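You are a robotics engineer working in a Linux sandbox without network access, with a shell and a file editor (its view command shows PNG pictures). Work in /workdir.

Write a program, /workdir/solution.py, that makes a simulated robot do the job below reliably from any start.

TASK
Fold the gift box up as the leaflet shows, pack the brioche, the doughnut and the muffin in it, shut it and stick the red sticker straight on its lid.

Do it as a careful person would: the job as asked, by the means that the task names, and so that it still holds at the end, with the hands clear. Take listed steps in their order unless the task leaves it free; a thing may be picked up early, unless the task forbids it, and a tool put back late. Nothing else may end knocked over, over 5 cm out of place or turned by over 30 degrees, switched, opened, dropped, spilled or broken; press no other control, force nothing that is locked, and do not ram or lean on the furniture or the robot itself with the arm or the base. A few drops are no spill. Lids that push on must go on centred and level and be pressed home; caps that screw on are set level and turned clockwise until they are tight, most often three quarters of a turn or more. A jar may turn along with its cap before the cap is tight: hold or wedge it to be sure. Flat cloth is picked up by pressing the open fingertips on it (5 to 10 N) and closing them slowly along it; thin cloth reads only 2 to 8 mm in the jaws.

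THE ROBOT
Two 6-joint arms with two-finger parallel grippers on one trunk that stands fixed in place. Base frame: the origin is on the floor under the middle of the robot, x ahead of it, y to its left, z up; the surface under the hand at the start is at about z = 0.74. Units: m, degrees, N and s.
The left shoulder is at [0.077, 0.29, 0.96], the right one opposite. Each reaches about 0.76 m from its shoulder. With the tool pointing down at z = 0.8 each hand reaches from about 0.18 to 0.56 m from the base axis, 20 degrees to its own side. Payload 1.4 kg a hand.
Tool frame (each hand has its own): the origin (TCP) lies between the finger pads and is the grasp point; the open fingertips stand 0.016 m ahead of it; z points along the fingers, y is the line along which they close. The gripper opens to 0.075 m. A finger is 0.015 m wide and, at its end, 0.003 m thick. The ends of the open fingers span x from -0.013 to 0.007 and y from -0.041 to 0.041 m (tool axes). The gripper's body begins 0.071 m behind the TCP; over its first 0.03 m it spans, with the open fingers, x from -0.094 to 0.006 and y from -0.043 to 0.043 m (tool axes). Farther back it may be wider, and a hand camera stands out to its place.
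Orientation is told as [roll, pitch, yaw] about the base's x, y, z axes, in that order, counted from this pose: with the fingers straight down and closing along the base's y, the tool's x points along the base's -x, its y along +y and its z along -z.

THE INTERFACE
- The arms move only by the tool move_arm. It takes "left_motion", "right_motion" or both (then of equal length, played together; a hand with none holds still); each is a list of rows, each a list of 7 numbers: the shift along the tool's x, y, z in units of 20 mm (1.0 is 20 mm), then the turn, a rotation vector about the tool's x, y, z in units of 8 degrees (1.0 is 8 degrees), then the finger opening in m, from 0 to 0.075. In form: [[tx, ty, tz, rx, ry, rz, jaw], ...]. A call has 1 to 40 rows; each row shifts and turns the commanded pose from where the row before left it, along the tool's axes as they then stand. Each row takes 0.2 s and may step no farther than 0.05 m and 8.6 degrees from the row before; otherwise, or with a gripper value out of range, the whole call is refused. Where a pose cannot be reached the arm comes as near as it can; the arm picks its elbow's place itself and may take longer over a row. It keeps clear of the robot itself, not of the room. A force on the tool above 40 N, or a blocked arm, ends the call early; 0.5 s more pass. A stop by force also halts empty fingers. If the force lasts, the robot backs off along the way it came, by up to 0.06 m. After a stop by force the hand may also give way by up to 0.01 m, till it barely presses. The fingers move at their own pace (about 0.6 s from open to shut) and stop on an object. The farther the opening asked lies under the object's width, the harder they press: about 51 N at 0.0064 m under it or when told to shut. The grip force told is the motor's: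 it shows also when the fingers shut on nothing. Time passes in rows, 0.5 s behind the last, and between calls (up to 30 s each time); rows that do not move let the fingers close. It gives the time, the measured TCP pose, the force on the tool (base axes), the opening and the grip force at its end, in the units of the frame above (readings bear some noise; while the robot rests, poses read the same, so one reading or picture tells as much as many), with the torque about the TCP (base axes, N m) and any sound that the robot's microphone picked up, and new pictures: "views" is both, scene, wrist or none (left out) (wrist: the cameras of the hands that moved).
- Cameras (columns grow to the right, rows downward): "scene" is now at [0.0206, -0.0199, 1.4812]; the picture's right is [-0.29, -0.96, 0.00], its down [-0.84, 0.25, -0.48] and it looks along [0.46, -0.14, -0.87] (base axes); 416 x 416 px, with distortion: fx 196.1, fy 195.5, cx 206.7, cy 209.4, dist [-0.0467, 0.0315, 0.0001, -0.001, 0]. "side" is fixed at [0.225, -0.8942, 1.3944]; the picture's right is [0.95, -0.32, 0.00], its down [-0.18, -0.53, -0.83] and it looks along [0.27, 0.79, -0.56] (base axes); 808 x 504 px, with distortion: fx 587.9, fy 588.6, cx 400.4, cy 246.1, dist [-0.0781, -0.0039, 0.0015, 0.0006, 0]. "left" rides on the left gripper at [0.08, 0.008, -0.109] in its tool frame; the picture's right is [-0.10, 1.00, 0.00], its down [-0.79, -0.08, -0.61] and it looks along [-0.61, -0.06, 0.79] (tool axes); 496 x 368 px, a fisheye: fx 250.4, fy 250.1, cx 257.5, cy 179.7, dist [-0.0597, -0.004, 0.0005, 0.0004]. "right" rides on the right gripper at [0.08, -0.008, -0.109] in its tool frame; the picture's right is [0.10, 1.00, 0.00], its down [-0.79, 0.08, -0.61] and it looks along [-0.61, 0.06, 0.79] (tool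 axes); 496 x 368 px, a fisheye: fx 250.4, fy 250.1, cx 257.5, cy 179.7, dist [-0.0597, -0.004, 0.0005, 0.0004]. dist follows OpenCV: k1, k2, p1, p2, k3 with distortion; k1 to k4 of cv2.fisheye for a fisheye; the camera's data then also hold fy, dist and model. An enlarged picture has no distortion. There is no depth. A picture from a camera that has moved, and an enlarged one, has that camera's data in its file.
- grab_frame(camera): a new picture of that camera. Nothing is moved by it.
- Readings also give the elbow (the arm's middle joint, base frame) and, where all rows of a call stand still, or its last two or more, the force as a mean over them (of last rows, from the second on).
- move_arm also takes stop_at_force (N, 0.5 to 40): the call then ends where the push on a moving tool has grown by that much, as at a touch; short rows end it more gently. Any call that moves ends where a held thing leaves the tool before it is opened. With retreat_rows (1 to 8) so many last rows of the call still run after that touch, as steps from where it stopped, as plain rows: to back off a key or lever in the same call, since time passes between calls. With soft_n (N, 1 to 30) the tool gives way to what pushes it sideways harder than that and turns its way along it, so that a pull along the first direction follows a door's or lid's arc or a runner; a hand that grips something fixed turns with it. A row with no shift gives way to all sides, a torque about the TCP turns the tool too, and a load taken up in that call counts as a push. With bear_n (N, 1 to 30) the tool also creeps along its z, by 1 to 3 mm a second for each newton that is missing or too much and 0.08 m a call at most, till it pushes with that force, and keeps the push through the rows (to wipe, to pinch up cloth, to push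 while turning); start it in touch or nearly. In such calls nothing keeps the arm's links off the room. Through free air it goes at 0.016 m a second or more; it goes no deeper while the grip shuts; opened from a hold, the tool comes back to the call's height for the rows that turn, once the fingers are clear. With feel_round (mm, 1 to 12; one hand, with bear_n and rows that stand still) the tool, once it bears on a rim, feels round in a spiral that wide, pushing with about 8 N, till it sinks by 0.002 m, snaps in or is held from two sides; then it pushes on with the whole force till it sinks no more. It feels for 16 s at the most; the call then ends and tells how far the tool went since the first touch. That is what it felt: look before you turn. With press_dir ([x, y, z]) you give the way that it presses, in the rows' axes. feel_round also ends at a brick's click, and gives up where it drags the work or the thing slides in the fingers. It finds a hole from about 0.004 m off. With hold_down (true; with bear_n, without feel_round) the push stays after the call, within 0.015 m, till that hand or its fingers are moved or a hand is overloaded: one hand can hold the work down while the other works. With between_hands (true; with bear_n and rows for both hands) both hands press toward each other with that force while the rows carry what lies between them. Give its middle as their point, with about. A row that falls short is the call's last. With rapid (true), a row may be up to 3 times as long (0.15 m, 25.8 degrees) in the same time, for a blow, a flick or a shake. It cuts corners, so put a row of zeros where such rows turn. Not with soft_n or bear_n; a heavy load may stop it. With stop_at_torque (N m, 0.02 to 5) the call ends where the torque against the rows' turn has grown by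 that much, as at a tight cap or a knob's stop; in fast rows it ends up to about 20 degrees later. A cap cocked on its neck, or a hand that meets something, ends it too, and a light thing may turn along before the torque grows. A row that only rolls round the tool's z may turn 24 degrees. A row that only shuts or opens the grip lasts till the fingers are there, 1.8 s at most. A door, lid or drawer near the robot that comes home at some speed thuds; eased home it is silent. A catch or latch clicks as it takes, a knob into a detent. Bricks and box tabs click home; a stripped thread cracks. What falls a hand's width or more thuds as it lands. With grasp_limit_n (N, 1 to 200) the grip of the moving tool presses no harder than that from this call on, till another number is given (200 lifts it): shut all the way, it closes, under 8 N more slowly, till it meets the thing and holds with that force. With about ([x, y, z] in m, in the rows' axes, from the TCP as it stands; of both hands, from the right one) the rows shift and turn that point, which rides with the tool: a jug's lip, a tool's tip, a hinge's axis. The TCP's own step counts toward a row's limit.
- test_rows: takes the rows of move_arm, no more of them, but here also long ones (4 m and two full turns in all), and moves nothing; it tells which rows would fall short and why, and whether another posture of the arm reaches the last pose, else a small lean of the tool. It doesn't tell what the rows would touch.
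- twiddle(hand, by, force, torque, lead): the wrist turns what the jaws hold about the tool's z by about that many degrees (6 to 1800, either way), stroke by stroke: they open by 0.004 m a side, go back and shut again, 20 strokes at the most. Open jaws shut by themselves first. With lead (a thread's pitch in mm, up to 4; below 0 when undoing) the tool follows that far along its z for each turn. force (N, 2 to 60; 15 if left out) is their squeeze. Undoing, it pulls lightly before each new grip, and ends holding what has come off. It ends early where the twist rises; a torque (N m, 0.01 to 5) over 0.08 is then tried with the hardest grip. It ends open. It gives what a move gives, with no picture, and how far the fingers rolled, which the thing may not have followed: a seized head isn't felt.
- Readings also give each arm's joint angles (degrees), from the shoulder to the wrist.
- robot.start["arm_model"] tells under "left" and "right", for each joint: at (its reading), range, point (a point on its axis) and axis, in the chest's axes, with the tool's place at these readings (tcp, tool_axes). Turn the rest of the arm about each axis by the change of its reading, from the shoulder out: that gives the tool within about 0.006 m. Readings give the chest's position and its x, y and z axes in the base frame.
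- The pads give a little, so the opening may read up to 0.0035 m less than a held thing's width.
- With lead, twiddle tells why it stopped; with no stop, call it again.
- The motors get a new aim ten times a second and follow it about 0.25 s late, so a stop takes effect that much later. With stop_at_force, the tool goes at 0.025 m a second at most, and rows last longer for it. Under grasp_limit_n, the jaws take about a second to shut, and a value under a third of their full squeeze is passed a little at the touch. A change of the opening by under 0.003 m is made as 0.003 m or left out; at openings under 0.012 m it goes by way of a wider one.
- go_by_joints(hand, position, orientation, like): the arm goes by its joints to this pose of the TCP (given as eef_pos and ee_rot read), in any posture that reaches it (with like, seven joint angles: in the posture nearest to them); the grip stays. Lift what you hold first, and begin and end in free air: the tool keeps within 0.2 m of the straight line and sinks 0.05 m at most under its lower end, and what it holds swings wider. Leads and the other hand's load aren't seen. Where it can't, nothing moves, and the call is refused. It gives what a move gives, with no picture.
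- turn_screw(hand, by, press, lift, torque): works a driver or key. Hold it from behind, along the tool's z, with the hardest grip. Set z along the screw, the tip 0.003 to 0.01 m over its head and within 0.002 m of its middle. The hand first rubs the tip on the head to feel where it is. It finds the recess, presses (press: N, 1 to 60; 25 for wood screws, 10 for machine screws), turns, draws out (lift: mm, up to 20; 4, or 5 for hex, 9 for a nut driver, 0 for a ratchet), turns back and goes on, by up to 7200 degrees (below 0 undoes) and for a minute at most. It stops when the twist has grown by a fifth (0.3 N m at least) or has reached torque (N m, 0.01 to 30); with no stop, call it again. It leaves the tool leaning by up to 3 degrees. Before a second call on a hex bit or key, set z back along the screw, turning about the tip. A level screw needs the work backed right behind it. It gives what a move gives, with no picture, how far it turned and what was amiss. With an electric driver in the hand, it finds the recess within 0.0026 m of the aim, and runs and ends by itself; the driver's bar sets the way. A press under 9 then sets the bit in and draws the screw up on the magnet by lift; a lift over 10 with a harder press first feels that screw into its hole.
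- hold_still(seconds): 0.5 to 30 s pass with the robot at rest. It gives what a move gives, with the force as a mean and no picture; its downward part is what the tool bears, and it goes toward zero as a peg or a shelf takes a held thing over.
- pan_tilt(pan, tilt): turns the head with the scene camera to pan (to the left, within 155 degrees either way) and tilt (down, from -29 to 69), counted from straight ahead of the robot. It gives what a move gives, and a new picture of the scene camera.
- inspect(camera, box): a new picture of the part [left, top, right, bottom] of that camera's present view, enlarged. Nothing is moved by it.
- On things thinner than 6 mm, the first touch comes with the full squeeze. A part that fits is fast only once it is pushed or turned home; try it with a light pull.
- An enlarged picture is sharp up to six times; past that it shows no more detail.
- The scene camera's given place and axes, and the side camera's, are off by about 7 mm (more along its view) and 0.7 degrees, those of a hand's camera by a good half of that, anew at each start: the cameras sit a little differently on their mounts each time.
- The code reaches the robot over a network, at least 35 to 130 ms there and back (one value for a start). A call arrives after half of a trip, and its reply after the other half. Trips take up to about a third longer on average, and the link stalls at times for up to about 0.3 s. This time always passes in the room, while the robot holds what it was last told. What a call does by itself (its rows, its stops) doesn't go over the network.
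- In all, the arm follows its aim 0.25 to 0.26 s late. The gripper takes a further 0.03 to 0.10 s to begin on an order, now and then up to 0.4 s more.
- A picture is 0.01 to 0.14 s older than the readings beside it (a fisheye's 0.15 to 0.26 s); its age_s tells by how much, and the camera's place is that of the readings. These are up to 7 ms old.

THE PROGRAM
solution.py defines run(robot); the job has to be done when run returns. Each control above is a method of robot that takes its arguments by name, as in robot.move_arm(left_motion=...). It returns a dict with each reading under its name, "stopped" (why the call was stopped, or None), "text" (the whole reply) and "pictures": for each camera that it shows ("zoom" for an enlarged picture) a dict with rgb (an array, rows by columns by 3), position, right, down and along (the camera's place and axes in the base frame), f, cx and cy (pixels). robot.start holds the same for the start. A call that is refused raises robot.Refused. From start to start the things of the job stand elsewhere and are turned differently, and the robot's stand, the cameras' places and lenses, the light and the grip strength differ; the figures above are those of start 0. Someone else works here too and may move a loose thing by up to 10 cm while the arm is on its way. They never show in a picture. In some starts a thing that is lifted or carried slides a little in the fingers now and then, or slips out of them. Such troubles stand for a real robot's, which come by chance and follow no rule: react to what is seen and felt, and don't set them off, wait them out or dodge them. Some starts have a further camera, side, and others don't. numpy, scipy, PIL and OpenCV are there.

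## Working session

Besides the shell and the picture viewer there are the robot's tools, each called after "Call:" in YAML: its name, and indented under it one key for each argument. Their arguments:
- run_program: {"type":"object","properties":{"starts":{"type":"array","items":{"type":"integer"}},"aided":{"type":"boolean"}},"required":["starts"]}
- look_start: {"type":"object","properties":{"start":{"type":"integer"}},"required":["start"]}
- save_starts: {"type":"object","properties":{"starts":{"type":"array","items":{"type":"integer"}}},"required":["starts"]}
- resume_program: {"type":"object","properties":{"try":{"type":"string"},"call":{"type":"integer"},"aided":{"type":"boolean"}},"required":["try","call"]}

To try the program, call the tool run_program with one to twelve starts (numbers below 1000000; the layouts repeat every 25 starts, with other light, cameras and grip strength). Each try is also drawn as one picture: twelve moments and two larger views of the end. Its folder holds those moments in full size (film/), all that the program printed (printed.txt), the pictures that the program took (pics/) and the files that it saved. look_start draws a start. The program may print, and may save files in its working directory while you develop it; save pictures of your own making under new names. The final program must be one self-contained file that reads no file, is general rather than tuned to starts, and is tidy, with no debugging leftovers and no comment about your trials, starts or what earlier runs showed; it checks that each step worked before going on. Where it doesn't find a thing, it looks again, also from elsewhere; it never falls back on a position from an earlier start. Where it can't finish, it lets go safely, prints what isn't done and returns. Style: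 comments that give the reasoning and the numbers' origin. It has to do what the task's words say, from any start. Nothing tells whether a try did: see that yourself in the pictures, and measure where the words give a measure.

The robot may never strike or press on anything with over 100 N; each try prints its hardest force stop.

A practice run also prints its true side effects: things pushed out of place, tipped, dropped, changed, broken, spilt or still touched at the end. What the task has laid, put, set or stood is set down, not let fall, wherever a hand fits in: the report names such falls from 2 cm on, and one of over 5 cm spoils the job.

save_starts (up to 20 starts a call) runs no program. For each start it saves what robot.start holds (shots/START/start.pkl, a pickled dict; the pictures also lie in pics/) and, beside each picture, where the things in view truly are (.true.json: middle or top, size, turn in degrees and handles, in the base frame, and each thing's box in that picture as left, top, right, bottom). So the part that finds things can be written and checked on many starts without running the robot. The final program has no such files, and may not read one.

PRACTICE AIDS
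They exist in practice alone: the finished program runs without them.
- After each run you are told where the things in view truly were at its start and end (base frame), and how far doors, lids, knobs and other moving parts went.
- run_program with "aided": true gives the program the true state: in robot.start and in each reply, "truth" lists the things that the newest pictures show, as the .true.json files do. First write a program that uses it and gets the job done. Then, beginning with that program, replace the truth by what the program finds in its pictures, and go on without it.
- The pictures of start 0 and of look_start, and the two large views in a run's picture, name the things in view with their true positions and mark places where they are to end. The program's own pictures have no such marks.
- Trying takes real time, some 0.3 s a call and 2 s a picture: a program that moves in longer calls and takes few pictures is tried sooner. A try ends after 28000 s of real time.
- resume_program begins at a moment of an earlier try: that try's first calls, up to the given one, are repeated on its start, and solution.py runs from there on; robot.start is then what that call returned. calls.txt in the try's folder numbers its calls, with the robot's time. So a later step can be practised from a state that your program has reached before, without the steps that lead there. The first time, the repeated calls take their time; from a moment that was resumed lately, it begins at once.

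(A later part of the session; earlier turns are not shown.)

```bash
cd /workdir; cat src/d_move.py src/i_job.py
```

```text
# ---------------------------------------------------------------- moving the pastries and the box

def leaning(side, outward, forward=0, camera=-1):
    """Tool axes with the jaws along the box's u and the camera inward (1: outward). The hand leans
    out to its side, and toward the lid, by so many degrees."""
    return rot(V, forward) @ rot(U, -side * outward) @ tool(W, camera * side * U)


def pastry_aim(place, yaw, height=0, jaw=34):
    """The hand round a pastry. It leans by 35 degrees, which keeps it clear of the open lid."""
    return Aim(vec(*place[:2], TABLE + 0.021 + height / 1000), rot(W, yaw) @ rot(V, -35) @ tool(W, V), jaw / 1000)


def press_aim(side, tip, towards, lean, push):
    """Shut fingers that push at a point of the table. They lean to the shoulder as it lies from towards."""
    R = tool(W + lean * unit(vec(0.06, 0.3 * side, TABLE) - towards), rot(W, 20 * side) @ V)
    lever = R @ fingertip(0, 0)
    return Aim(tip - lever, R, 0, np.r_[push, np.cross(lever, push)])


def held_front(box):
    """The front wall is held a little open, which leaves room for its ears, until a side wall has locked it square."""
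    return 90 if max(box.angles["outer_left"], box.angles["outer_right"]) > 76 else 87


def hold_aim(box, side, jaw=0):
    """The upright front wall in the jaws, 30 mm deep, on the hand's own side."""
    front = held_front(box)
    return aim(box, box.on("front", -78, 55 * side, front=front), leaning(side, 25, front - 90, 1), jaw)


class Mover(Worker):
    def best_yaw(self, *places):
        """The direction from which the left hand takes a pastry best at all these places, and its margin."""
        yaws = np.arange(-120, 46, 15)
        goals = [pastry_aim(place, yaw, height, 70) for yaw in yaws for place in places for height in (12, 65)]
        hand = self.hands[1]
        margins = np.minimum(hand.ease_of(goals, self.room(hand)), 20).reshape(len(yaws), -1).min(1)
        best = np.argmax(margins - np.abs(yaws + 15) / 20)
        return yaws[best], margins[best]

    def off_card(self, places):
        """How far the middle of a pastry's foot is from the card."""
        return cKDTree(self.box.surface()).query(places - 0.022 * W)[0]

    def grasp(self, name, yaw_for):
        """Closes the left hand round a pastry; yaw_for gives the hand's direction for a place."""
        hand, place = self.hands[1], self.pastries.pop(name)

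        def spot(half):
            view = self.hand_view(hand)
            seen, score = find_pastry(view, name, vec(*place[:2], TABLE + 0.022), half)
            self.note_pastry(view, name, seen, score)
            if score < 0.25:
                raise Trouble(f"the left camera does not find the {name}")
            return seen

        for _ in range(3):
            yaw = yaw_for(place)
            hand.travel(pastry_aim(place, yaw, 60, 72))
            seen = spot(0.11)
            if np.linalg.norm(seen - place) < 0.03:
                break
            place = seen
        # The card's glow changes a pastry's colours from close by, so there the card itself is the landmark.
        by_card = self.off_card(place) < 0.045
        if by_card:
            self.look(hand)
        hand.move(pastry_aim(place if by_card else seen, yaw, 28, 72))
        hand.settle()
        if not by_card:
            place = seen
            place = spot(0.02)
        # Fingers that reach down to the table would pinch the card along with the pastry.
        high = 5 * by_card
        hand.move(pastry_aim(place, yaw, 28, 72), pastry_aim(place, yaw, high, 72), step=0.012)
        hand.settle()
        # A pastry of 50 mm pushes back with about 1 N at 34 mm, far under what dents it.
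        hand.grip(34, 4)
        hand.laden = place, yaw, high
        self.note(f"taken {name} {yaw} {high}", hand, name)

    def take(self, name, *later):
        hand = self.hands[1]
        self.grasp(name, lambda place: self.best_yaw(place, *later)[0])
        hand.move(pastry_aim(*hand.laden[:2], 45), step=0.012)
        return hand.laden[1]

    def pull_free(self, name, lift):
        """A pastry that stands on the blank clings to it. So the right hand holds the blank down,
        in line with the pull, while the left hand lifts the pastry by some mm and works it off."""
        hand, other, place = self.hands[1], self.hands[-1], self.pastries.pop(name)
        room, ways = Room(self.obstacles()), []
        self.pastries[name] = place
        for yaw in range(-90, 46, 15):
            line = place + np.arange(0, 0.11, 0.005)[:, None] * (rot(W, yaw) @ V)
            free = (self.off_card(line) > 0.04) & (line[:, 1] < self.left_edge - 0.035) & (line[:, 0] > self.edge + 0.035)
            margin = hand.ease_of([pastry_aim(p, yaw, 5, 70) for p in (place, line[free.argmax()])], room).min()
            ways.append((min(margin, 8) - free.argmax() - 99 * (not free.any()), yaw, line[free.argmax()] - place))
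        _, yaw, way = max(ways, key=itemgetter(0))
        start = pastry_aim(place, yaw, 5, 72)
        room = Room(self.obstacles(), arm_balls(1, joints(1, start.p, start.R), start.jaw))
        spots = self.box.surface()[::7]
        spots = spots[cKDTree(footprint(self.shape())[:len(OWNER) // 5]).query(self.box.local(spots) / 1000)[0] > 0.014]
        margins = other.ease_of([press_aim(-1, spot, spot, 0.4, 0 * W) for spot in spots], room)
        spot = spots[np.argmax(np.minimum(margins, 15) - 100 * np.abs(np.cross(spots - place, rot(W, yaw) @ V)[:, 2]))]
        self.note(f"pull {name} yaw {yaw} way {way * 1000} pin {self.box.local(spot)} {margins.max():.0f}")
        pin = press_aim(-1, spot, spot, 0.4, -12 * W)
        self.approach(other, pin.backed(0), 0.025)
        other.move(pin.backed(0.006), pin.backed(0), pin, step=0.01)
        self.grasp(name, lambda place: yaw)
        place, _, high = hand.laden
        hand.grip(30, 4)
        # Turning it to and fro uses up the friction that would resist the pull.
        turns = [pastry_aim(place + way * k, yaw + twist, high + lift, 30)
                 for k, twist in ((0, 0), (0.3, 14), (0.5, -14), (0.7, 14), (0.85, -14), (1, 14), (1, -14), (1, 0))]
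        hand.move(*turns, step=0.006)
        self.wait(2)
        self.note(f"pulled {lift}", hand, name)
        self.set_down(place + way, yaw, -high)
        other.move(pin.backed(0), pin.backed(0.04), step=0.015)
        self.find_pastries()
        self.survey()

    def set_down(self, place, yaw, floor=0):
        hand = self.hands[1]
        height = floor + hand.laden[2]
        hand.move(pastry_aim(place, yaw, height + 12), step=0.02)
        hand.settle()
        hand.move(pastry_aim(place, yaw, height), step=0.008)
        hand.settle(tolerance=0.003, rounds=1)
        self.note("put", hand, "pastry")
        hand.laden = None
        hand.grip(58, 4)
        hand.move(pastry_aim(place, yaw, 70, 58), step=0.02)

    def release(self):
        """A pastry that is still in the air is first put back where it came from."""
        hand = self.hands[1]
        if hand.laden and hand.pose()[0][2] > TABLE + 0.04:
            with suppress(Trouble):
                hand.travel(pastry_aim(*hand.laden[:2], 66))
                self.set_down(*hand.laden[:2])
        hand.laden = None
        super().release()

    def put_aside(self, name, gap, work):
        """Takes a pastry to a spot with a wide gap, far to the left and not in line with the work."""
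        place = self.pastries.pop(name)
        spots = np.mgrid[self.edge + 0.045:0.66:0.015, 0:self.left_edge - 0.042:0.008, place[2]:1].reshape(3, -1).T
        spots[:, 1] += self.left_edge - 0.042 - spots[:, 1].max()
        clear = np.minimum(gap(spots), cKDTree(self.obstacles()).query(spots)[0] - 0.025)
        cost = np.maximum(30 - 1000 * clear, 0)**2 / 100 - 25 * spots[:, 1] - 15 * np.minimum(np.abs(spots[:, 0] - work.p[0]), 0.16)
        reach = [joint_margin(joints(1, spots + 0.04 * W, pastry_aim(place, yaw).R)) for yaw in (-90, -45, 0)]
        spots = spots[np.argsort(cost + 99 * (np.max(reach, 0) < 12))[:90:2]]
        spot = next((spot for spot in spots if self.best_yaw(place, spot)[1] > 4), spots[0])
        self.pastries[name] = place
        yaw = self.take(name, spot)
        self.hands[1].move(pastry_aim(spot, yaw, 45))
        self.set_down(spot, yaw)
        self.pastries[name] = spot
        self.find_pastries()

    def shape(self, **angles):
        return Box(ORIGIN.R, ORIGIN.p, {**self.box.angles, **angles})

    def station(self, shape, aims, pastries=True):
        return find_station(self.box, shape, aims, self.hands, self.obstacles() if pastries else self.fixed, self.edge)

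    def best_side(self, shape, aims):
        """The side whose hand does a step best, given the step's aims for a side."""
        return min(self.hands, key=lambda side: self.station(shape, aims(side), False)[1])

    def handiest(self, goals):
        """The hand that reaches its goals best where the box stands now."""
        room = Room(self.obstacles())
        return max(self.hands.values(), key=lambda hand: hand.ease_of(goals(hand.side), room).min())

    def make_room(self, shape, aims):
        """The best place for the box, once the pastries that are in the way have been put aside."""
        target, cost = self.station(shape, aims)
        best, least = self.station(shape, aims, False)
        if np.isinf(least):
            raise Trouble("there is no place on the table where the hands reach all that they must")
        # Moving pastries is only worth it for some 10 degrees or mm of margin.
        target = best if cost > least + 6 else target
        self.note(f"station {target.p[:2] * 1000} {heading(target.R):.0f} cost {cost:.1f} free {least:.1f}")
        swept = [place.p + footprint(shape) @ place.R.T for place in route(self.box, target, shape, self.fixed)]
        tree = cKDTree(np.vstack(swept)[:, :2])
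        goals = [(side, goal.carried(ORIGIN, target)) for side, goal, *_ in aims]
        arms = [arm_balls(side, joints(side, goal.p, goal.R), goal.jaw) for side, goal in goals]
        centres, radii = np.vstack([centres for centres, _ in arms]), np.hstack([radii for _, radii in arms])

        def gap(places):
            from_hands = np.min(np.linalg.norm(places[:, None] - centres, axis=-1) - radii, 1)
            return np.minimum(tree.query(places[:, :2])[0], from_hands) - 0.028

        for name in sorted(self.pastries, key=lambda name: -self.pastries[name][0]) * 2:
            if name in self.pastries and gap(self.pastries[name][None])[0] < 0.008:
                self.let_go(self.hands[1])
                self.put_aside(name, gap, target)
                if not any(hand.holding for hand in self.hands.values()):
                    stays = same_place(target, self.box)
                    self.survey()
                    target = self.box if stays else target
        return target

    def pinch(self, hand, limit=200):
        """Shuts the jaws on the card, which is 1.5 mm thick and reads 1.2 to 2."""
        hand.grip(0, limit)
        self.check_grip(hand)

    def check_grip(self, hand):
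        if not 0.0007 < hand.width() < 0.004:
            hand.holding = False
            raise Trouble(f"the {hand.name} hand does not have the card")

    def hold(self, hand):
        """Takes the box by its front wall."""
        if hand.holding:
            return
        self.let_go(self.hands[-hand.side])
        self.park(self.hands[-hand.side])
        self.approach(hand, hold_aim(self.box, hand.side, 40), 0.045, front=(60, 100))
        hand.move(hold_aim(self.box, hand.side, 40))
        hand.settle()
        self.pinch(hand)
        hand.holding, self.box.angles["front"] = True, held_front(self.box)
        self.note("holding", hand)

    def let_go(self, hand):
        if hand.holding:
            hand.lag, hand.holding = np.zeros(6), False
            hand.move(hand.goal.backed(0))
            hand.grip(40)
            hand.move(hand.goal.backed(0.045))
            self.park(hand)
            self.survey()

    def carry(self, hand, target, shape):
        """Takes the box, which the hand holds, to another place, 4 mm above the table."""
        box, held = self.box, hand.goal
        if same_place(box, target):
            return
        places = route(box, target, shape, self.obstacles())
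        hand.move(*[held.carried(box, place).moved(0.004 * W) for place in places], held.carried(box, target))
        hand.settle([W])
        self.box = Box(target.R, target.p, box.angles)
        self.note(f"carried {target.p[:2] * 1000} {heading(target.R):.0f}", hand)
        self.check_grip(hand)

    def move_box(self, holder, shape, aims):
        """Sets the box where the hands reach the aims, and leaves it in the holder's grip."""
        target = self.make_room(shape, [*aims, (holder.side, hold_aim(shape, holder.side))])
        self.hold(holder)
        if not same_place(self.box, target):
            self.park(self.hands[-holder.side])
        self.carry(holder, target, shape)


# ---------------------------------------------------------------- the job

class Job(Labeller):
    def work(self):
        """Does the steps in their order. Each looks for itself at what is still to do, so it can be tried again."""
        steps = [("find the things", self.get_bearings), ("raise the front wall", self.raise_front),
                 ("raise the back wall", self.raise_back), ("build the side walls", self.build_sides),
                 ("pack the pastries", self.pack_pastries), ("bend the lid's wings", self.bend_wings),
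                 ("shut the lid", self.shut), ("stick the sticker on", self.label)]
        for done, (what, step) in enumerate(steps):
            for attempt in range(6):
                self.note_step(done, what, attempt)
                try:
                    step()
                    break
                except Trouble as why:
                    print(f"Trying to {what}: {why}.")
                    self.note_trouble()
                    self.release()
            else:
                print("Not done: " + "; ".join(what for what, _ in steps[done:]) + ".")
                return
        print("Done.")


def run(robot):
    Job(robot).work()
```

```bash
cd /workdir; cat src/c_hand.py src/c_station.py
```

```text
# ---------------------------------------------------------------- moving a hand

class Aim:
    """A true pose of the TCP, the opening, and the force and torque that the hand is to exert."""

    def __init__(self, p, R, jaw, wrench=np.zeros(6)):
        self.p, self.R, self.jaw, self.wrench = p, R, jaw, wrench

    def moved(self, shift):
        return Aim(self.p + shift, self.R, self.jaw)

    def backed(self, distance):
        return self.moved(-distance * self.R[:, 2])

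    def pushing(self, force, lever=np.zeros(3)):
        return Aim(self.p, self.R, self.jaw, np.r_[force, np.cross(lever, force)])

    def carried(self, box, moved_box):
        """The same hold on a box that has moved."""
        R = moved_box.R @ box.R.T
        return Aim(moved_box.p + R @ (self.p - box.p), R @ self.R, self.jaw)

    def opened(self, jaw):
        return Aim(self.p, self.R, jaw, self.wrench)


def fingertip(jaw, finger):
    """The end of the +y or -y finger's inner face (0: midway), in the tool's axes."""
    return vec(0.001, finger * jaw / 2, 0.016)


def aim(box, tip, R, jaw, finger=0, push=(0, 0, 0), at=None):
    """The aim that puts a fingertip at tip and pushes there (or at another point). Places and the
    opening are in mm, the push in N, all in the box's axes."""
    R, force = box.R @ R, box.R @ np.asarray(push, float)
    p = box.world(tip) - R @ fingertip(jaw / 1000, finger)
    lever = box.world(tip if at is None else at) - p
    return Aim(p, R, jaw / 1000, np.r_[force, np.cross(lever, force)])


def between(p0, R0, p1, R1, step, degrees):
    """Evenly spaced poses from the first (left out) to the second."""
    swing = rotvec(R0.T @ R1)
    count = int(max(np.linalg.norm(p1 - p0) / step, np.degrees(np.linalg.norm(swing)) / degrees)) + 1
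    return [(p0 + (p1 - p0) * k, R0 @ turn(swing * k)) for k in np.arange(1, count + 1) / count]


# The variances of a hand's error, for the few millimetres and degrees that the robot's data tell of.
FIRST_DOUBT = np.diag(np.r_[[0.02] * 3, [0.03] * 3, [0.01] * 3, [0.012] * 3]**2)


class Hand:
    """One arm. It makes up for the soft joints and for the gap between reading and truth."""

    def __init__(self, job, side):
        self.job, self.side = job, side
        self.name = SIDE_NAME[side][1:]
        self.command = self.reading()
        self.jaw = float(np.clip(self.width(), 0, 0.075))
        self.limit = 200
        self.lag = np.zeros(6)
        # What the camera has shown of the reading's error: six joint offsets, then a shift and turn.
        self.error = np.zeros(12)
        self.doubt = FIRST_DOUBT
        self.mount, self.calibrated = (np.eye(3), np.zeros(3)), False
        # Whether it holds the box, and if it carries a pastry or the sticker, how it took that.
        self.holding, self.laden = False, None
        self.goal = Aim(*self.pose(), self.jaw)

    def value(self, key):
        return self.job.state[f"{self.name}_{key}"]

    def reading(self):
        R = Rotation.from_euler("xyz", self.value("ee_rot"), degrees=True).as_matrix()
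        return vec(*self.value("eef_pos")), R @ np.diag([-1, 1, -1])

    def q(self):
        return np.delete(self.value("joint angles"), 2)

    def width(self):
        return self.value("gripper_width")

    def force(self):
        return vec(*self.value("contact_force"))

    def error_map(self, q):
        return np.hstack([jacobian(self.side, q), np.eye(6)])

    def pose(self):
        p, R = self.reading()
        twist = self.error_map(self.q()) @ self.error
        return p + twist[:3], turn(twist[3:]) @ R

    def tip(self, finger=0):
        """Where a fingertip is, in mm in the box's axes."""
        p, R = self.pose()
        return self.job.box.local(p + R @ fingertip(self.width(), finger))

    def readings(self, p, R):
        """The joint readings at which the tool is truly at these poses."""
        twist = jacobian(self.side, joints(self.side, p, R)) @ self.error[:6] + self.error[6:]
        return joints(self.side, p - twist[..., :3], turn(-twist[..., 3:]) @ R)

    def joints_for(self, p, R):
        q = self.readings(p, R)
        if joint_margin(q) < -18:
            raise Trouble(f"the {self.name} hand cannot reach")
        twist = self.error_map(q) @ self.error
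        return within_range(self.side, q, p - twist[:3], turn(-twist[3:]) @ R)

    def ease(self, p, R, jaw, room, wrench=None):
        """The margin, in degrees, with which the hand takes poses. A millimetre of room counts as a
        degree, and the joints' ends count as 4 degrees farther, as so much of a turn is not missed."""
        q = joints(self.side, p, R)
        margin = joint_margin(q)
        near = margin > -15
        if near.any():
            read = self.readings(p[near], R[near])
            gap = np.minimum(room.clearance(self.side, q[near], jaw), off_plate(self.side, read, jaw)[0])
            if wrench is not None:
                # A command that would meet the plate is refused, even if the hand never gets there.
                gap = np.minimum(gap, off_plate(self.side, read + wind_up(self.side, read, wrench[near]), jaw)[0] + 0.008)
            # The last degrees of the elbow give hardly any more reach.
            spare = UPPER_ARM * FOREARM / (UPPER_ARM + FOREARM) * (1 - cos(read[:, 2] - ELBOW_KINK))
            margin[near] = np.minimum(joint_margin(read) + 4, 1000 * np.minimum(gap, spare + 0.002))
        return margin

    def ease_of(self, goals, room):
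        p, R = np.array([goal.p for goal in goals]), np.array([goal.R for goal in goals])
        return self.ease(p, R, max(goal.jaw for goal in goals), room)

    def allowed(self, q):
        """The pose for a posture, held back from the joints' ends and from the plate."""
        q = np.clip(q, JOINT_RANGE[:, 0] + [1, 1, -6, 1, 1, 1], JOINT_RANGE[:, 1] - 1)
        p, R, _ = forward(self.side, q)
        gap, way = off_plate(self.side, q, max(self.jaw, self.width()))
        return p + np.clip(0.001 - gap, 0, 0.015) * unit(way + 1e-9 * U), R

    def rows_to(self, goal, step, degrees):
        """The rows from the present command to a goal, in a straight line as far as the joints allow."""
        q, poses = self.joints_for(goal.p, goal.R), [self.command]
        for pose in between(*self.command, *self.allowed(q + wind_up(self.side, q, goal.wrench) + self.lag), step, degrees):
            poses += between(*poses[-1], *self.allowed(joints(self.side, *pose)), 0.049, 8.5)
        openings = np.linspace(self.jaw, goal.jaw, len(poses))[1:]
        self.command, self.jaw, self.goal = poses[-1], goal.jaw, goal
        return [[*(p1 - p) @ R / 0.02, *np.degrees(rotvec(R.T @ R1)) / 8, opening]
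                for (p, R), (p1, R1), opening in zip(poses, poses[1:], openings)]

    def move(self, *goals, **manner):
        self.job.move({self: goals}, **manner)

    def restart(self):
        """After a call that ended early, the next rows count from where the hand is."""
        self.command, self.lag = self.reading(), np.zeros(6)
        self.goal = Aim(*self.pose(), self.jaw)

    def grip(self, jaw, limit=200):
        """Moves the fingers alone and waits for them; the opening is in mm."""
        goal, self.limit, self.jaw = self.goal.opened(jaw / 1000), limit, jaw / 1000
        if self.job.send({self: [[0] * 6 + [self.jaw]]}) is not None:
            self.move(goal)
        self.goal = goal
        return self.width() * 1000

    def catch_up(self, held=(), most=1.5):
        """Adds to the coming commands what friction or a load keeps the joints from doing, up to
        so many degrees. What lies along a held direction is left alone. Returns the miss."""
        p = self.pose()[0]
        miss = self.goal.p - p
        for direction in held:
            miss = miss - direction * (direction @ miss)
        self.lag = np.clip(self.lag + self.joints_for(p + miss, self.goal.R) - self.q(), -most, most)
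        return np.linalg.norm(miss)

    def settle(self, held=(), most=1.5, tolerance=0.0015, rounds=3):
        for _ in range(rounds):
            if self.catch_up(held, most) < tolerance:
                break
            self.move(self.goal)

    def travel(self, goal):
        """Goes by the joints to a goal in free air, by a detour where something is in the way."""
        self.lag = np.zeros(6)
        start, end = joints(self.side, *self.pose()), joints(self.side, goal.p, goal.R)
        if joint_margin(end) < -18:
            raise Trouble(f"the {self.name} hand cannot reach")
        room, jaw = self.job.room(self), max(self.jaw, goal.jaw)

        def path(*stops):
            legs = []
            for a, b in zip(stops, stops[1:]):
                legs.append(np.linspace(a, b, int(np.abs(b - a).max() / 4) + 2)[1:])
            return np.vstack(legs)

        def risk(q):
            # Whatever is nearer than 25 mm counts, the more the nearer.
            gap = np.minimum(room.clearance(self.side, q, jaw, TABLE), off_plate(self.side, q, jaw)[0])
            return np.sum(np.maximum(0.025 - gap, 0)**2) * 1e4 + 30 * np.sum(gap < 0.002)

        def vias(q):
            p, R, _ = forward(self.side, q)
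            shifts = [vec(x, self.side * y, z) for x in (0, -0.07) for y in (0, 0.08) for z in (0, 0.05, 0.11)]
            postures = [joints(self.side, p + shift, R) for shift in (*shifts, -0.04 * R[:, 2], -0.08 * R[:, 2])]
            return [posture for posture in postures if joint_margin(posture) > -5]

        best = path(start, end)
        cost = risk(best) + 0.05 * len(best)
        if risk(best) > 0.3:
            for a, b in product(vias(start), vias(end)):
                detour = path(start, a, b, end)
                if 0.05 * len(detour) < cost and (total := risk(detour) + 0.05 * len(detour)) < cost:
                    best, cost = detour, total
        # Rows are thinned out to the longest that the robot takes, with some reserve.
        goals, last = [], self.pose()
        for p, R in zip(*forward(self.side, best)[:2]):
            if np.linalg.norm(p - last[0]) > 0.025 or np.linalg.norm(rotvec(last[1].T @ R)) > 0.07:
                goals.append(Aim(p, R, goal.jaw))
                last = p, R
        self.move(*goals, goal, step=0.048, degrees=8.4)
        # Rows are steps, so one that was lost would spoil all later moves; in free air that shows.
        p, R = self.reading()
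        if np.linalg.norm(p - self.command[0]) > 0.02 or np.linalg.norm(rotvec(R.T @ self.command[1])) > 0.09:
            self.job.note(f"HEAL {(p - self.command[0]) * 1000} {np.degrees(rotvec(R.T @ self.command[1]))}")
            self.restart()
            self.move(goal)


class Room:
    """What a hand must keep clear of: points on things, and the balls of the other arm."""

    def __init__(self, points, balls=None):
        self.tree, self.balls = cKDTree(points), balls

    def clearance(self, side, q, jaw, floor=0):
        centres, radii = arm_balls(side, q, jaw)
        gap = np.minimum(self.tree.query(centres, distance_upper_bound=0.08)[0], centres[..., 2] - floor)
        gap = gap - radii
        if self.balls is not None:
            # The robot refuses to bring its arms within some 15 mm of each other.
            gap = np.minimum(gap, arms_apart((centres, radii), self.balls).min(-1) - 0.015)
        return gap.min(-1)


# ---------------------------------------------------------------- where on the table to work

ORIGIN = Box(np.eye(3), vec(0, 0, TABLE))


def footprint(shape):
    """Some points of a box that stands at the origin, in m from there."""
    Rs, ts = placed_frames(shape)
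    edges = np.einsum("nij,nj->ni", Rs[OWNER], EDGE_AT) + ts[OWNER]
    return np.vstack([edges[::5], shape.surface()[::23]]) - ORIGIN.p


def find_station(box, shape, aims, hands, things, edge):
    """The place for the box, not far from where it is, at which the hands reach all the aims with
    ease, its shape is clear of things, and the table is under it. Shape and aims are those for a
    box at the origin; an aim is a side, its hand's goal, and perhaps where the other hand is
    meanwhile. Returns the place and its cost."""
    x, y, angle = np.mgrid[0.27:0.53:0.012, -0.2:0.201:0.02, -75:76:7.5].reshape(3, -1)
    R = np.concatenate([turn(np.outer(np.radians(angle), W)), box.R[None]])
    p = np.vstack([np.c_[x, y, x * 0 + TABLE], box.p])
    # While the front wall lies flat, a fingertip stands on the table before it.
    front = -0.12 if max(abs(shape.angles[name]) for name in ("front", "back", "base")) < 20 else -0.06
    corners = p[:, None] + np.einsum("nij,kj->nki", R, [(u, k * v, 0) for u, v in ((-0.06, 0.1), (front, 0.04)) for k in (1, -1)])
    overhang = np.maximum(edge - corners[..., 0].min(1), 0)
    margin, room = np.where(overhang < 0.05, 18.0, -99), Room(things)
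    for side, goal, *_ in aims:
        good = margin > -8
        wrench = np.hstack([R[good] @ goal.wrench[:3], R[good] @ goal.wrench[3:]]) if goal.wrench.any() else None
        ease = hands[side].ease(p[good] + R[good] @ (goal.p - ORIGIN.p), R[good] @ goal.R, goal.jaw, room, wrench)
        margin[good] = np.minimum(margin[good], ease)
    R, p, margin, overhang = (a[margin > -8] for a in (R, p, margin, overhang))
    if not len(p):
        return box, np.inf
    points = p[:, None] + np.einsum("nij,kj->nki", R, footprint(shape))
    gap = cKDTree(things[:, :2]).query(points[..., :2], distance_upper_bound=0.03)[0].min(1)
    way = np.linalg.norm(p - box.p, axis=1) + 0.15 * np.linalg.norm(rotvec(R @ box.R.T), axis=1)
    cost = (18 - margin)**2 / 20 + (np.maximum(0.03 - gap, 0) * 1000)**2 / 30 + overhang * 400 + way * 15 + 4 * (way > 1e-6)
    R, p, cost = (a[np.argsort(cost)[:400]] for a in (R, p, cost))

    def arm(side, goal):
        return arm_balls(side, joints(side, p + R @ (goal.p - ORIGIN.p), R @ goal.R), goal.jaw)

    apart = np.full(len(p), 0.025)
    for side, goal, beside in (entry for entry in aims if len(entry) == 3):
        gaps = arms_apart(arm(side, goal), arm(-side, beside))
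        # The gap between the hands themselves is the same at every place.
        gaps[:, :HAND_BALLS, :HAND_BALLS] = 1
        apart = np.minimum(apart, gaps.min((1, 2)))
    cost += (25 - 1000 * apart)**2 / 25
    best = np.argmin(cost)
    return Box(R[best], p[best], box.angles), cost[best]


def same_place(a, b):
    return np.allclose(a.p, b.p) and np.allclose(a.R, b.R)


def route(box, target, shape, things):
    """Places from the box to the target. It turns about its middle, on a bow that keeps it clear of things."""
    points = footprint(shape)
    middle = points.mean(0) * (1, 1, 0)
    start = box.p + box.R @ middle, box.R
    p, R = (np.array(column) for column in zip(start, *between(*start, target.p + target.R @ middle, target.R, 0.014, 4)))
    p = p - R @ middle
    swept, bow = p[:, None] + np.einsum("nij,kj->nki", R, points), np.sin(np.linspace(0, np.pi, len(p)))[:, None]
    tree = cKDTree(things[:, :2])

    def cost(offset):
        gap = tree.query((swept + (bow * offset)[:, None])[..., :2], distance_upper_bound=0.02)[0].min(1)
        return np.sum(np.maximum(0.02 - gap, 0)**2) * 1e4 + 30 * np.linalg.norm(offset)

    steps = np.arange(-0.06, 0.061, 0.02)
    offset = min((vec(x, y, 0) for x in steps for y in steps), key=cost)
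    return [Box(axes, place, box.angles) for axes, place in zip(R, p + bow * offset)]
```

```bash
cd /workdir; cat src/b_vision.py
```

```text
# ---------------------------------------------------------------- pictures

class View:
    """A picture and its camera; the columns of R are the picture's right, down and line of sight."""

    def __init__(self, picture):
        self.data, self.rgb = picture, picture["rgb"]
        self.p = vec(*picture["position"])
        self.R = np.stack([picture["right"], picture["down"], picture["along"]], 1).astype(float)
        self.focal = vec(picture["f"], picture.get("fy", picture["f"]))
        self.centre = vec(picture["cx"], picture["cy"])

    def move(self, R, t):
        self.p, self.R = R @ self.p + t, R @ self.R
        return self

    def project(self, points):
        d = (points - self.p) @ self.R
        flat, k = d[..., :2] / np.maximum(d[..., 2:], 1e-3), self.data.get("dist")
        if k is not None:
            r = np.linalg.norm(flat, axis=-1, keepdims=True) + 1e-9
            if self.data["model"] == "fisheye":
                angle = np.arctan(r)
                flat = flat * angle * np.polyval([*k[::-1], 1], angle**2) / r
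            else:
                # The two tangential terms are under half a pixel and are left out.
                flat = flat * np.polyval([k[4], k[1], k[0], 1], r**2)
        return flat * self.focal + self.centre

    def rays(self, pixels):
        """Directions through pixels of an enlarged picture, which has no distortion."""
        flat = (np.asarray(pixels, float) - self.centre) / self.focal
        return unit(np.concatenate([flat, np.ones_like(flat[..., :1])], -1) @ self.R.T)

    def on_level(self, pixels, z):
        rays = self.rays(pixels)
        return self.p + rays * (z - self.p[2]) / rays[..., 2:]

    def colours(self, points, image):
        pixels = self.project(points).astype(np.float32).reshape(len(points), -1, 2)
        found = cv2.remap(image, pixels[..., 0], pixels[..., 1], cv2.INTER_LINEAR)
        return found.reshape(points.shape[:-1] + image.shape[2:])

    def plan(self, centre, half, cell):
        """The picture laid out on the level plane through centre: a grid of points, and their colours."""
        steps = np.arange(-round(half / cell), round(half / cell) + 1) * cell
        points = centre + steps[:, None, None] * U + steps[:, None] * V
        return points, self.colours(points, self.rgb).astype(np.float32)


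def is_pink(rgb):
    """Pink has more red than green, and, unlike wood or pastry, about as much blue as green."""
    r, g, b = np.moveaxis(rgb.astype(np.float32), -1, 0)
    tone = (r - g) / (r + g + 20)
    return (tone > 0.045) & (tone < 0.33) & (b > 0.82 * g)


def is_green(rgb):
    r, g, b = np.moveaxis(rgb, -1, 0)
    return (g > 1.12 * r) & (g > 1.05 * b)


def outline_samples():
    """Points every 4 mm along all panels' outlines: owner, place, direction and outward normal."""
    rows = []
    for owner, (_, _, outline) in enumerate(PANELS.values()):
        corners = np.c_[outline, np.zeros(len(outline))] / 1000
        following = np.roll(corners, -1, 0)
        up = unit(np.cross(corners, following).sum(0))
        for a, b in zip(corners, following):
            count = int(np.linalg.norm(b - a) / 0.004 + 0.3)
            rows += [(owner, a + (b - a) * (k + 0.5) / count, unit(b - a), np.cross(unit(b - a), up))
                     for k in range(count)]
    return [np.array(column) for column in zip(*rows)]


def carried_by(hinge):
    """Which panels move when this hinge turns."""
    def hangs_on(name):
        return name is not None and (name == hinge or hangs_on(PANELS[name][0]))
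    return np.array([hangs_on(name) for name in PANELS])


OWNER, EDGE_AT, EDGE_ALONG, EDGE_OUT = outline_samples()
CARRIED = {hinge: carried_by(hinge) for hinge in HINGES}


def placed_frames(box):
    frames = panel_frames(box.angles).values()
    return np.array([box.R @ R for R, _ in frames]), np.array([box.p + box.R @ t for _, t in frames])


def first_panel(frames, eye, rays):
    """The panel that each ray meets first, or -1."""
    nearest, who = np.full(len(rays), np.inf), np.full(len(rays), -1)
    for index, (R, t, mask) in enumerate(zip(*frames, MASKS.values())):
        origin, d = (eye - t) @ R, rays @ R
        along = -origin[2] / np.where(np.abs(d[:, 2]) < 1e-9, 1e-9, d[:, 2])
        cell = np.clip(np.round((origin[:2] + along[:, None] * d[:, :2]) * 2000 + 550), 0, 1099).astype(int)
        hit = mask[cell[:, 0], cell[:, 1]] & (along > 0) & (along < nearest)
        nearest[hit], who[hit] = along[hit], index
    return who


def hidden(eye, points, balls):
    """Whether one of the balls, or the plate under the robot's shoulders, hides each point from the eye."""
    centres, radii = balls
    rays, offsets = unit(points - eye), centres - eye
    along = rays @ offsets.T
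    miss = np.sum(offsets**2, 1) - along**2
    by_ball = (miss < radii**2) & (along > 0.05) & (along < np.linalg.norm(points - eye, axis=-1)[..., None])
    by_plate = (eye[2] > PLATE_TOP) & (eye[0] + rays[..., 0] * (PLATE_TOP - eye[2]) / rays[..., 2] < PLATE_FRONT + 0.012)
    return by_ball.any(-1) | by_plate & (points[..., 2] < PLATE_TOP)


class Edges:
    """The box's edges that a camera should see, and how the picture changes across each."""

    def __init__(self, view, box, balls, reach, only=None):
        Rs, ts = frames = placed_frames(box)
        index = np.arange(len(OWNER)) if only is None else np.flatnonzero(only[OWNER])
        R = Rs[OWNER[index]]
        points = np.einsum("nij,nj->ni", R, EDGE_AT[index]) + ts[OWNER[index]]
        sight = unit(points - view.p)
        across = unit(np.cross(sight, np.einsum("nij,nj->ni", R, EDGE_ALONG[index])) + 1e-12)
        facing = np.einsum("nij,nj,ni->n", R, EDGE_OUT[index], across)
        across *= np.sign(facing)[:, None]
        behind = first_panel(frames, view.p, points + 0.003 * across - view.p)
        seen = first_panel(frames, view.p, points - 0.0012 * across - view.p) == OWNER[index]
        # Two panels that lie nearly parallel are lit alike and show no edge between them.
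        seen &= (behind < 0) | (np.abs(np.sum(Rs[behind][:, :, 2] * R[:, :, 2], 1)) < 0.97)
        pixel = view.project(points)
        seen &= (pixel > 4).all(1) & (pixel < np.array(view.rgb.shape[1::-1]) - 4).all(1)
        seen &= (np.abs(facing) > 0.15) & ~hidden(view.p, points, balls)
        self.index, self.points, self.across = index[seen], points[seen], across[seen]
        self.outline = behind[seen] < 0
        # The card is 1.5 mm thick, so its outline stands out from its middle plane.
        self.proud = 0.00075 * np.abs(np.sum(R[seen][:, :, 2] * self.across, 1))
        self.offsets = np.linspace(-1, 1, 61) * (reach + 0.004)
        self.strength = np.zeros((seen.sum(), 61))
        if seen.any():
            self.measure(view, reach)

    def measure(self, view, reach):
        if not hasattr(view, "smooth"):
            view.smooth = cv2.GaussianBlur(view.rgb.astype(np.float32), (0, 0), 0.8)
        line = self.points[:, None] + (self.proud[:, None] + self.offsets)[..., None] * self.across[:, None]
        rgb = view.colours(line, view.smooth)
        pixel = np.median(np.linalg.norm(self.points - view.p, axis=1)) / view.focal[0]
        gap = int(np.clip(np.ceil(max(0.001, 1.8 * pixel) / (self.offsets[1] - self.offsets[0])), 1, 12))
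        inside, outside = rgb[:, :-2 * gap], rgb[:, 2 * gap:]
        red = (inside[..., 0] - inside[..., 1]) - (outside[..., 0] - outside[..., 1])
        against_room = np.where(is_pink(outside), 0, np.maximum(red, 0) / (inside[..., 0] + 10))
        shade = np.abs(np.log((inside.sum(-1) + 10) / (outside.sum(-1) + 10)))
        against_card = np.where(is_pink(outside), np.maximum(shade - 0.02, 0), 0)
        step = np.where(self.outline[:, None], against_room, against_card) * is_pink(inside)
        self.strength[:, gap:-gap] = step
        self.strength[:, np.abs(self.offsets) > reach + 0.002] = 0
        self.gap = gap

    def found(self, reach):
        """How far out each edge was found, and how much that is to be trusted."""
        best = (np.sqrt(self.strength) * np.exp(-0.5 * (self.offsets / reach)**2)).argmax(1)[:, None]
        window = np.clip(best + np.arange(-2 * self.gap, 2 * self.gap + 1), 0, 60)
        strength = np.take_along_axis(self.strength, window, 1)
        weight = np.maximum(strength - 0.5 * strength.max(1, keepdims=True), 0)
        offset = (weight * self.offsets[window]).sum(1) / (weight.sum(1) + 1e-9)
        return offset, np.minimum(strength.max(1) / 0.08, 1)


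def fit_box(view, box, balls, pivot, doubt, hinges, start=np.zeros(6), reaches=(0.014, 0.008, 0.004, 0.0025, 0.0025)):
    """Fits the box to a picture. doubt is the covariance of its shift and turn about the pivot;
    hinges gives the spread of each angle in degrees. Returns the box, the shift and turn, the
    covariance of all that was fitted, and the share of the edges that were found in place."""
    names = list(hinges)
    prior = np.zeros((6 + len(names),) * 2)
    prior[:6, :6] = np.linalg.inv(doubt)
    prior[6:, 6:] = np.diag(1 / np.radians([hinges[name] for name in names])**2)

    def changed(x):
        angles = {name: box.angles[name] + np.degrees(change) for name, change in zip(names, x[6:])}
        return Box(turn(x[3:6]) @ box.R, pivot + x[:3] + turn(x[3:6]) @ (box.p - pivot), {**box.angles, **angles})

    x = np.r_[start, np.zeros(len(names))]
    fitted = changed(x)
    for reach in reaches:
        edges = Edges(view, fitted, balls, reach)
        if len(edges.index) < 12:
            return box, np.zeros(6), np.linalg.inv(prior), 0
        offset, trust = edges.found(reach)
        target = edges.points + offset[:, None] * edges.across
        owner = OWNER[edges.index]
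        for _ in range(4):
            Rs, ts = placed_frames(fitted)
            points = np.einsum("nij,nj->ni", Rs[owner], EDGE_AT[edges.index]) + ts[owner]
            miss = np.sum((points - target) * edges.across, 1)
            columns = [edges.across, np.cross(points - pivot, edges.across)]
            for name in names:
                k, (axis, at) = list(PANELS).index(name), PANELS[name][1]
                spin = Rs[k] @ np.cross(np.eye(3)[axis], W) * np.sign(at)
                motion = np.cross(spin, points - ts[k] - Rs[k][:, axis] * at / 1000)
                columns.append((np.sum(motion * edges.across, 1) * CARRIED[name][owner])[:, None])
            J = np.hstack(columns)
            # Neighbouring samples share their errors, hence 1.5 mm each though an edge is found to 0.3 mm.
            weight = trust / (1 + (miss / max(0.0008, reach / 4))**2) / 0.0015**2
            # Edges within the outline are easily mistaken for each other or for shadows.
            weight *= np.where(edges.outline, 1, 0.15)
            information = prior + J.T @ (J * weight[:, None])
            x -= np.linalg.solve(information, J.T @ (weight * miss) + prior @ x)
            fitted = changed(x)
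    share = np.mean(((trust > 0.3) & (np.abs(miss) < 0.0015))[edges.outline]) if edges.outline.any() else 0
    return fitted, x[:6], np.linalg.inv(information), share


def scan_hinge(view, box, balls, name, low, high):
    """The box with the angle at which the edges that hang on this hinge match the picture best."""
    axis, at = PANELS[name][1]

    def score(trial):
        edges = Edges(view, trial, balls, 0.008, CARRIED[name])
        here, inside, outside = (np.minimum(edges.strength[:, np.abs(edges.offsets - shift) < 0.003].max(1) / 0.08, 1)
                                 for shift in (0, -0.007, 0.007))
        # An edge counts by what it has over its surroundings, and less near the crease, where it hardly moves.
        lever = np.minimum(np.abs(EDGE_AT[edges.index, axis] - at / 1000) / 0.02, 1)
        # An ear's lower edge lies along the edge of the side flap, and would be found even with no ear there.
        lever *= np.abs(EDGE_AT[edges.index, 0]) > 0.06 * ("ear" in name)
        return lever @ (here - (inside + outside) / 2 - 0.15) - abs(trial.angles[name] - box.angles[name]) / 15

    return max((box.folded({name: angle}) for angle in np.arange(low, high + 1, 3.0)), key=score)


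def match_box(view, box, balls, pivot, doubt, ranges):
    """Like fit_box, where some hinges may stand anywhere in a range of angles."""
    spreads = {name: 10 if name in ranges else 0.5 if name == "base" else 2 for name in HINGES}
    best = fit_box(view, box, balls, pivot, doubt, spreads)
    # If that fails, the fit starts anew from far out along each main axis of the doubt.
    scale = vec(1, 1, 1, 0.15, 0.15, 0.15)
    values, axes = np.linalg.eigh(doubt * np.outer(scale, scale))
    for start in [np.zeros(6)] + [k * np.sqrt(values[n]) * axes[:, n] / scale for n in (5, 4, 3) for k in (2, -2)]:
        if best[3] < 0.5:
            fit = fit_box(view, box, balls, pivot, doubt, spreads, start, (0.03, 0.02, 0.012, 0.007, 0.004, 0.0025))
            best = max(best, fit, key=lambda fit: fit[3])
    scanned = best[0]
    for name, (low, high) in ranges.items():
        scanned = scan_hinge(view, scanned, balls, name, low, high)
    if any(abs(scanned.angles[name] - best[0].angles[name]) > 4 for name in ranges):
        box = box.folded({name: scanned.angles[name] for name in ranges})
        return fit_box(view, box, balls, pivot, doubt, spreads, best[1])
    return best


def inner_share(view, box, balls):
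    """The share of the edges within the box's outline that are found in place."""
    edges = Edges(view, box, balls, 0.0025)
    offset, trust = edges.found(0.0025)
    return np.sum((trust > 0.3) & (np.abs(offset) < 0.002) & ~edges.outline) / (np.sum(~edges.outline) + 1)


def search_box(view, shapes, balls, turns, half):
    """Each shape of the box, shifted and turned so that it covers as much pink and as little else
    as it can. The best comes first."""
    cell, side, place = 0.006, 60, shapes[0].p
    points, rgb = view.plan(place, half + cell * side, cell)
    pink = np.where(hidden(view.p, points, balls) | (rgb.sum(-1) == 0), 0, 2 * is_pink(rgb) - 1).astype(np.float32)

    def cover(box, angle):
        rays = place + (box.surface() - place) @ rot(W, angle).T - view.p
        shadow = view.p + rays * (TABLE - view.p[2]) / rays[:, 2:] - place
        template = np.zeros((2 * side + 1,) * 2, np.float32)
        template[tuple(np.clip(np.round(shadow[:, :2] / cell).astype(int) + side, 0, 2 * side).T)] = 1
        match = cv2.matchTemplate(pink, cv2.morphologyEx(template, cv2.MORPH_CLOSE, np.ones((3, 3))), cv2.TM_CCORR)
        row, column = np.unravel_index(match.argmax(), match.shape)
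        return -match.max(), Box(rot(W, angle) @ box.R, points[row + side, column + side], box.angles)

    found = [min((cover(box, angle) for angle in turns), key=itemgetter(0)) for box in shapes]
    return [box for _, box in sorted(found, key=itemgetter(0))]


# Green over red and blue over red, each from and to. The card has about 0.77 and 0.8, the table 1.25 and 1.
PASTRIES = {"brioche": (0.42, 0.72, 0, 0.29), "doughnut": (0.86, 1.06, 0.6, 0.97), "muffin": (0.4, 0.74, 0.29, 0.58)}


def find_pastry(view, name, near, half, possible=None):
    """Where a round patch of the pastry's colour is, 50 mm across, and how clearly it stands out.
    possible tells of points whether a pastry can be seen there."""
    points, rgb = view.plan(near, half + 0.04, 0.002)
    r, g, b = np.moveaxis(cv2.GaussianBlur(rgb, (0, 0), 1), -1, 0)
    g_low, g_high, b_low, b_high = PASTRIES[name]
    mask = (g > g_low * r) & (g < g_high * r) & (b > b_low * r) & (b < b_high * r)
    if name == "doughnut":
        # The robot's own parts can have its hue, but are darker.
        mask &= g > 0.9 * np.median(g)
    if possible:
        mask[mask] = possible(points[mask])
    radius = np.hypot(*np.mgrid[-20:21, -20:21]) * 2
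    disc, ring = radius < 20, (radius > 32) & (radius < 41)
    score = cv2.filter2D(mask.astype(np.float32), -1, disc / disc.sum() - 2 * ring / ring.sum())[20:-20, 20:-20]
    place = points[20:-20, 20:-20][np.unravel_index(score.argmax(), score.shape)]
    for _ in range(2 * int(score.max() > 0)):
        place = points[mask & (np.linalg.norm(points - place, axis=-1) < 0.033)].mean(0)
    return place, score.max()


def map_table(view):
    """The green table's near and left edges, and points on the leaflets that stand on it."""
    points, rgb = view.plan(vec(0.55, -0.05, TABLE), 0.55, 0.005)
    r, g, b = np.moveaxis(rgb, -1, 0)
    green = is_green(rgb)
    level = np.median(g[green])
    green = cv2.morphologyEx((green & (g > 0.55 * level)).astype(np.uint8), cv2.MORPH_OPEN, np.ones((3, 3))) > 0
    # In some light the robot's plate looks green, too.
    green &= points[..., 0] > PLATE_FRONT - 0.008
    # The table's front face is green too, and shows as 10 mm more of it.
    near, left = np.percentile(points[green, 0], 0.3) + 0.008, np.percentile(points[green, 1], 99.7)
    white = (np.minimum(r, b) > 0.68 * g) & (g > 0.88 * r) & (g > 1.45 * level)
    white = cv2.morphologyEx(white.astype(np.uint8), cv2.MORPH_CLOSE, np.ones((3, 3)))
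    _, labels, stats, _ = cv2.connectedComponentsWithStats(white)
    paper = (labels > 0) & (stats[labels, 4] > 500) & (points[..., 0] > near + 0.2)
    columns = np.flatnonzero(paper.any(0))[::3]
    foot = points[paper.argmax(0)[columns], columns]
    # A leaflet leans back by half its height.
    return near, left, (foot[:, None] + np.arange(0, 0.26, 0.02)[:, None] * vec(0.5, 0, 1)).reshape(-1, 3)


def map_clutter(sights, sticker, edge):
    """Points on whatever stands to the right of the feeder, taken to be as tall as the packets, 160 mm.
    Each sight is a view and the arms that hide some of it."""
    seen = bare = False
    for view, (centres, radii) in sights:
        points, rgb = view.plan(vec(0.45, -0.6, TABLE), 0.36, 0.006)
        seen |= ~hidden(view.p, points, (np.vstack([centres, sticker.world((45, 0, -35))]), np.r_[radii + 0.015, 0.105]))
        bare |= is_green(cv2.GaussianBlur(rgb, (0, 0), 0.7))
    taken = seen & ~bare & (points[..., 0] > edge + 0.015) & (points[..., 1] < sticker.p[1] - 0.08)
    taken = cv2.morphologyEx(taken.astype(np.uint8), cv2.MORPH_OPEN, np.ones((3, 3))) > 0
    return (points[::3, ::3][taken[::3, ::3], None] + np.arange(0, 0.17, 0.02)[:, None] * W).reshape(-1, 3)


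def redness(rgb):
    """About 0.6 on the sticker, 0.2 to 0.35 on the pink card, and 0 on whatever is white or grey."""
    r, g, b = np.moveaxis(rgb.astype(np.float32), -1, 0)
    return (r - np.maximum(g, b)) / (r + 15)


def search_sticker(view, near, half):
    """The frame of the red oblong of the sticker's size that lies level; u points away from the robot."""
    points, rgb = view.plan(near, half, 0.001)
    red = cv2.morphologyEx((redness(rgb) > 0.42) & (rgb[..., 2] > 0.75 * rgb[..., 1]) * np.uint8(1), cv2.MORPH_CLOSE, np.ones((7, 7)))
    found = []
    for contour in cv2.findContours(red, cv2.RETR_EXTERNAL, cv2.CHAIN_APPROX_NONE)[0]:
        (column, row), sides, angle = cv2.minAreaRect(contour)
        yaw = (45 - angle) % 90 - 45
        found.append((np.abs(np.sort(sides) - (60, 70)).max(), Box(rot(W, yaw), points[round(row), round(column)])))
    miss, frame = min(found, key=lambda pair: pair[0], default=(99, None))
    return frame if miss < 12 else None


def sticker_outline():
    """Points every 2.5 mm round the sticker, 70 by 60 mm, and the direction of the edge at each."""
    corners = np.array([(-35, -30, 0), (35, -30, 0), (35, 30, 0), (-35, 30, 0)], float)
    rows = [(a + (b - a) * k, unit(b - a)) for a, b in zip(corners, np.roll(corners, -1, 0))
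            for k in np.linspace(0.06, 0.94, 24)]
    return [np.array(column) for column in zip(*rows)]


def fit_sticker(view, frame, balls, shift, degrees):
    """Fits the flat sticker to a picture, given how far it may be shifted and turned about each of
    its axes. Returns its frame, and the share of its edges in view that were found in place."""
    at, along = sticker_outline()
    red = cv2.GaussianBlur(redness(view.rgb), (0, 0), 0.7)
    prior = np.diag(1 / np.r_[np.multiply(shift, np.ones(3)), np.radians(degrees) * np.ones(3)]**2)
    x, fitted = np.zeros(6), frame
    for reach in (0.016, 0.01, 0.006, 0.003):
        points = fitted.world(at)
        across = unit(np.cross(points - view.p, along @ fitted.R.T))
        across *= np.sign(np.sum(across * (points - fitted.p), 1))[:, None]
        offsets = np.arange(-reach - 0.001, reach + 0.0011, 0.00025)
        line = view.colours(points[:, None] + offsets[:, None] * across[:, None], red)
        drop = np.where(line[:, :-8] > 0.38, np.maximum(line[:, :-8] - line[:, 8:] - 0.08, 0), 0)
        # The print makes edges too, so the outermost one counts.
        last = drop.shape[1] - 1 - np.argmax(drop[:, ::-1] > 0.03, 1)
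        drop *= np.abs(np.arange(drop.shape[1]) - last[:, None] + 4) <= 5
        seen = ~hidden(view.p, points, balls)
        found = seen & (drop.max(1) > 0.03)
        if found.sum() < 15:
            return frame, 0
        target = points + across * (drop @ offsets[4:-4] / (drop.sum(1) + 1e-9))[:, None]
        for _ in range(5):
            points = fitted.world(at)
            miss = np.sum((points - target) * across, 1)
            J = np.hstack([across @ frame.R, np.cross(points - fitted.p, across) @ frame.R])
            weight = found / (1 + (miss / (reach / 4))**2) / 0.001**2
            x -= np.linalg.solve(prior + J.T @ (J * weight[:, None]), J.T @ (weight * miss) + prior @ x)
            fitted = Box(frame.R @ turn(x[3:]), frame.p + frame.R @ x[:3])
    return fitted, np.mean((found & (np.abs(miss) < 0.001))[seen])
```

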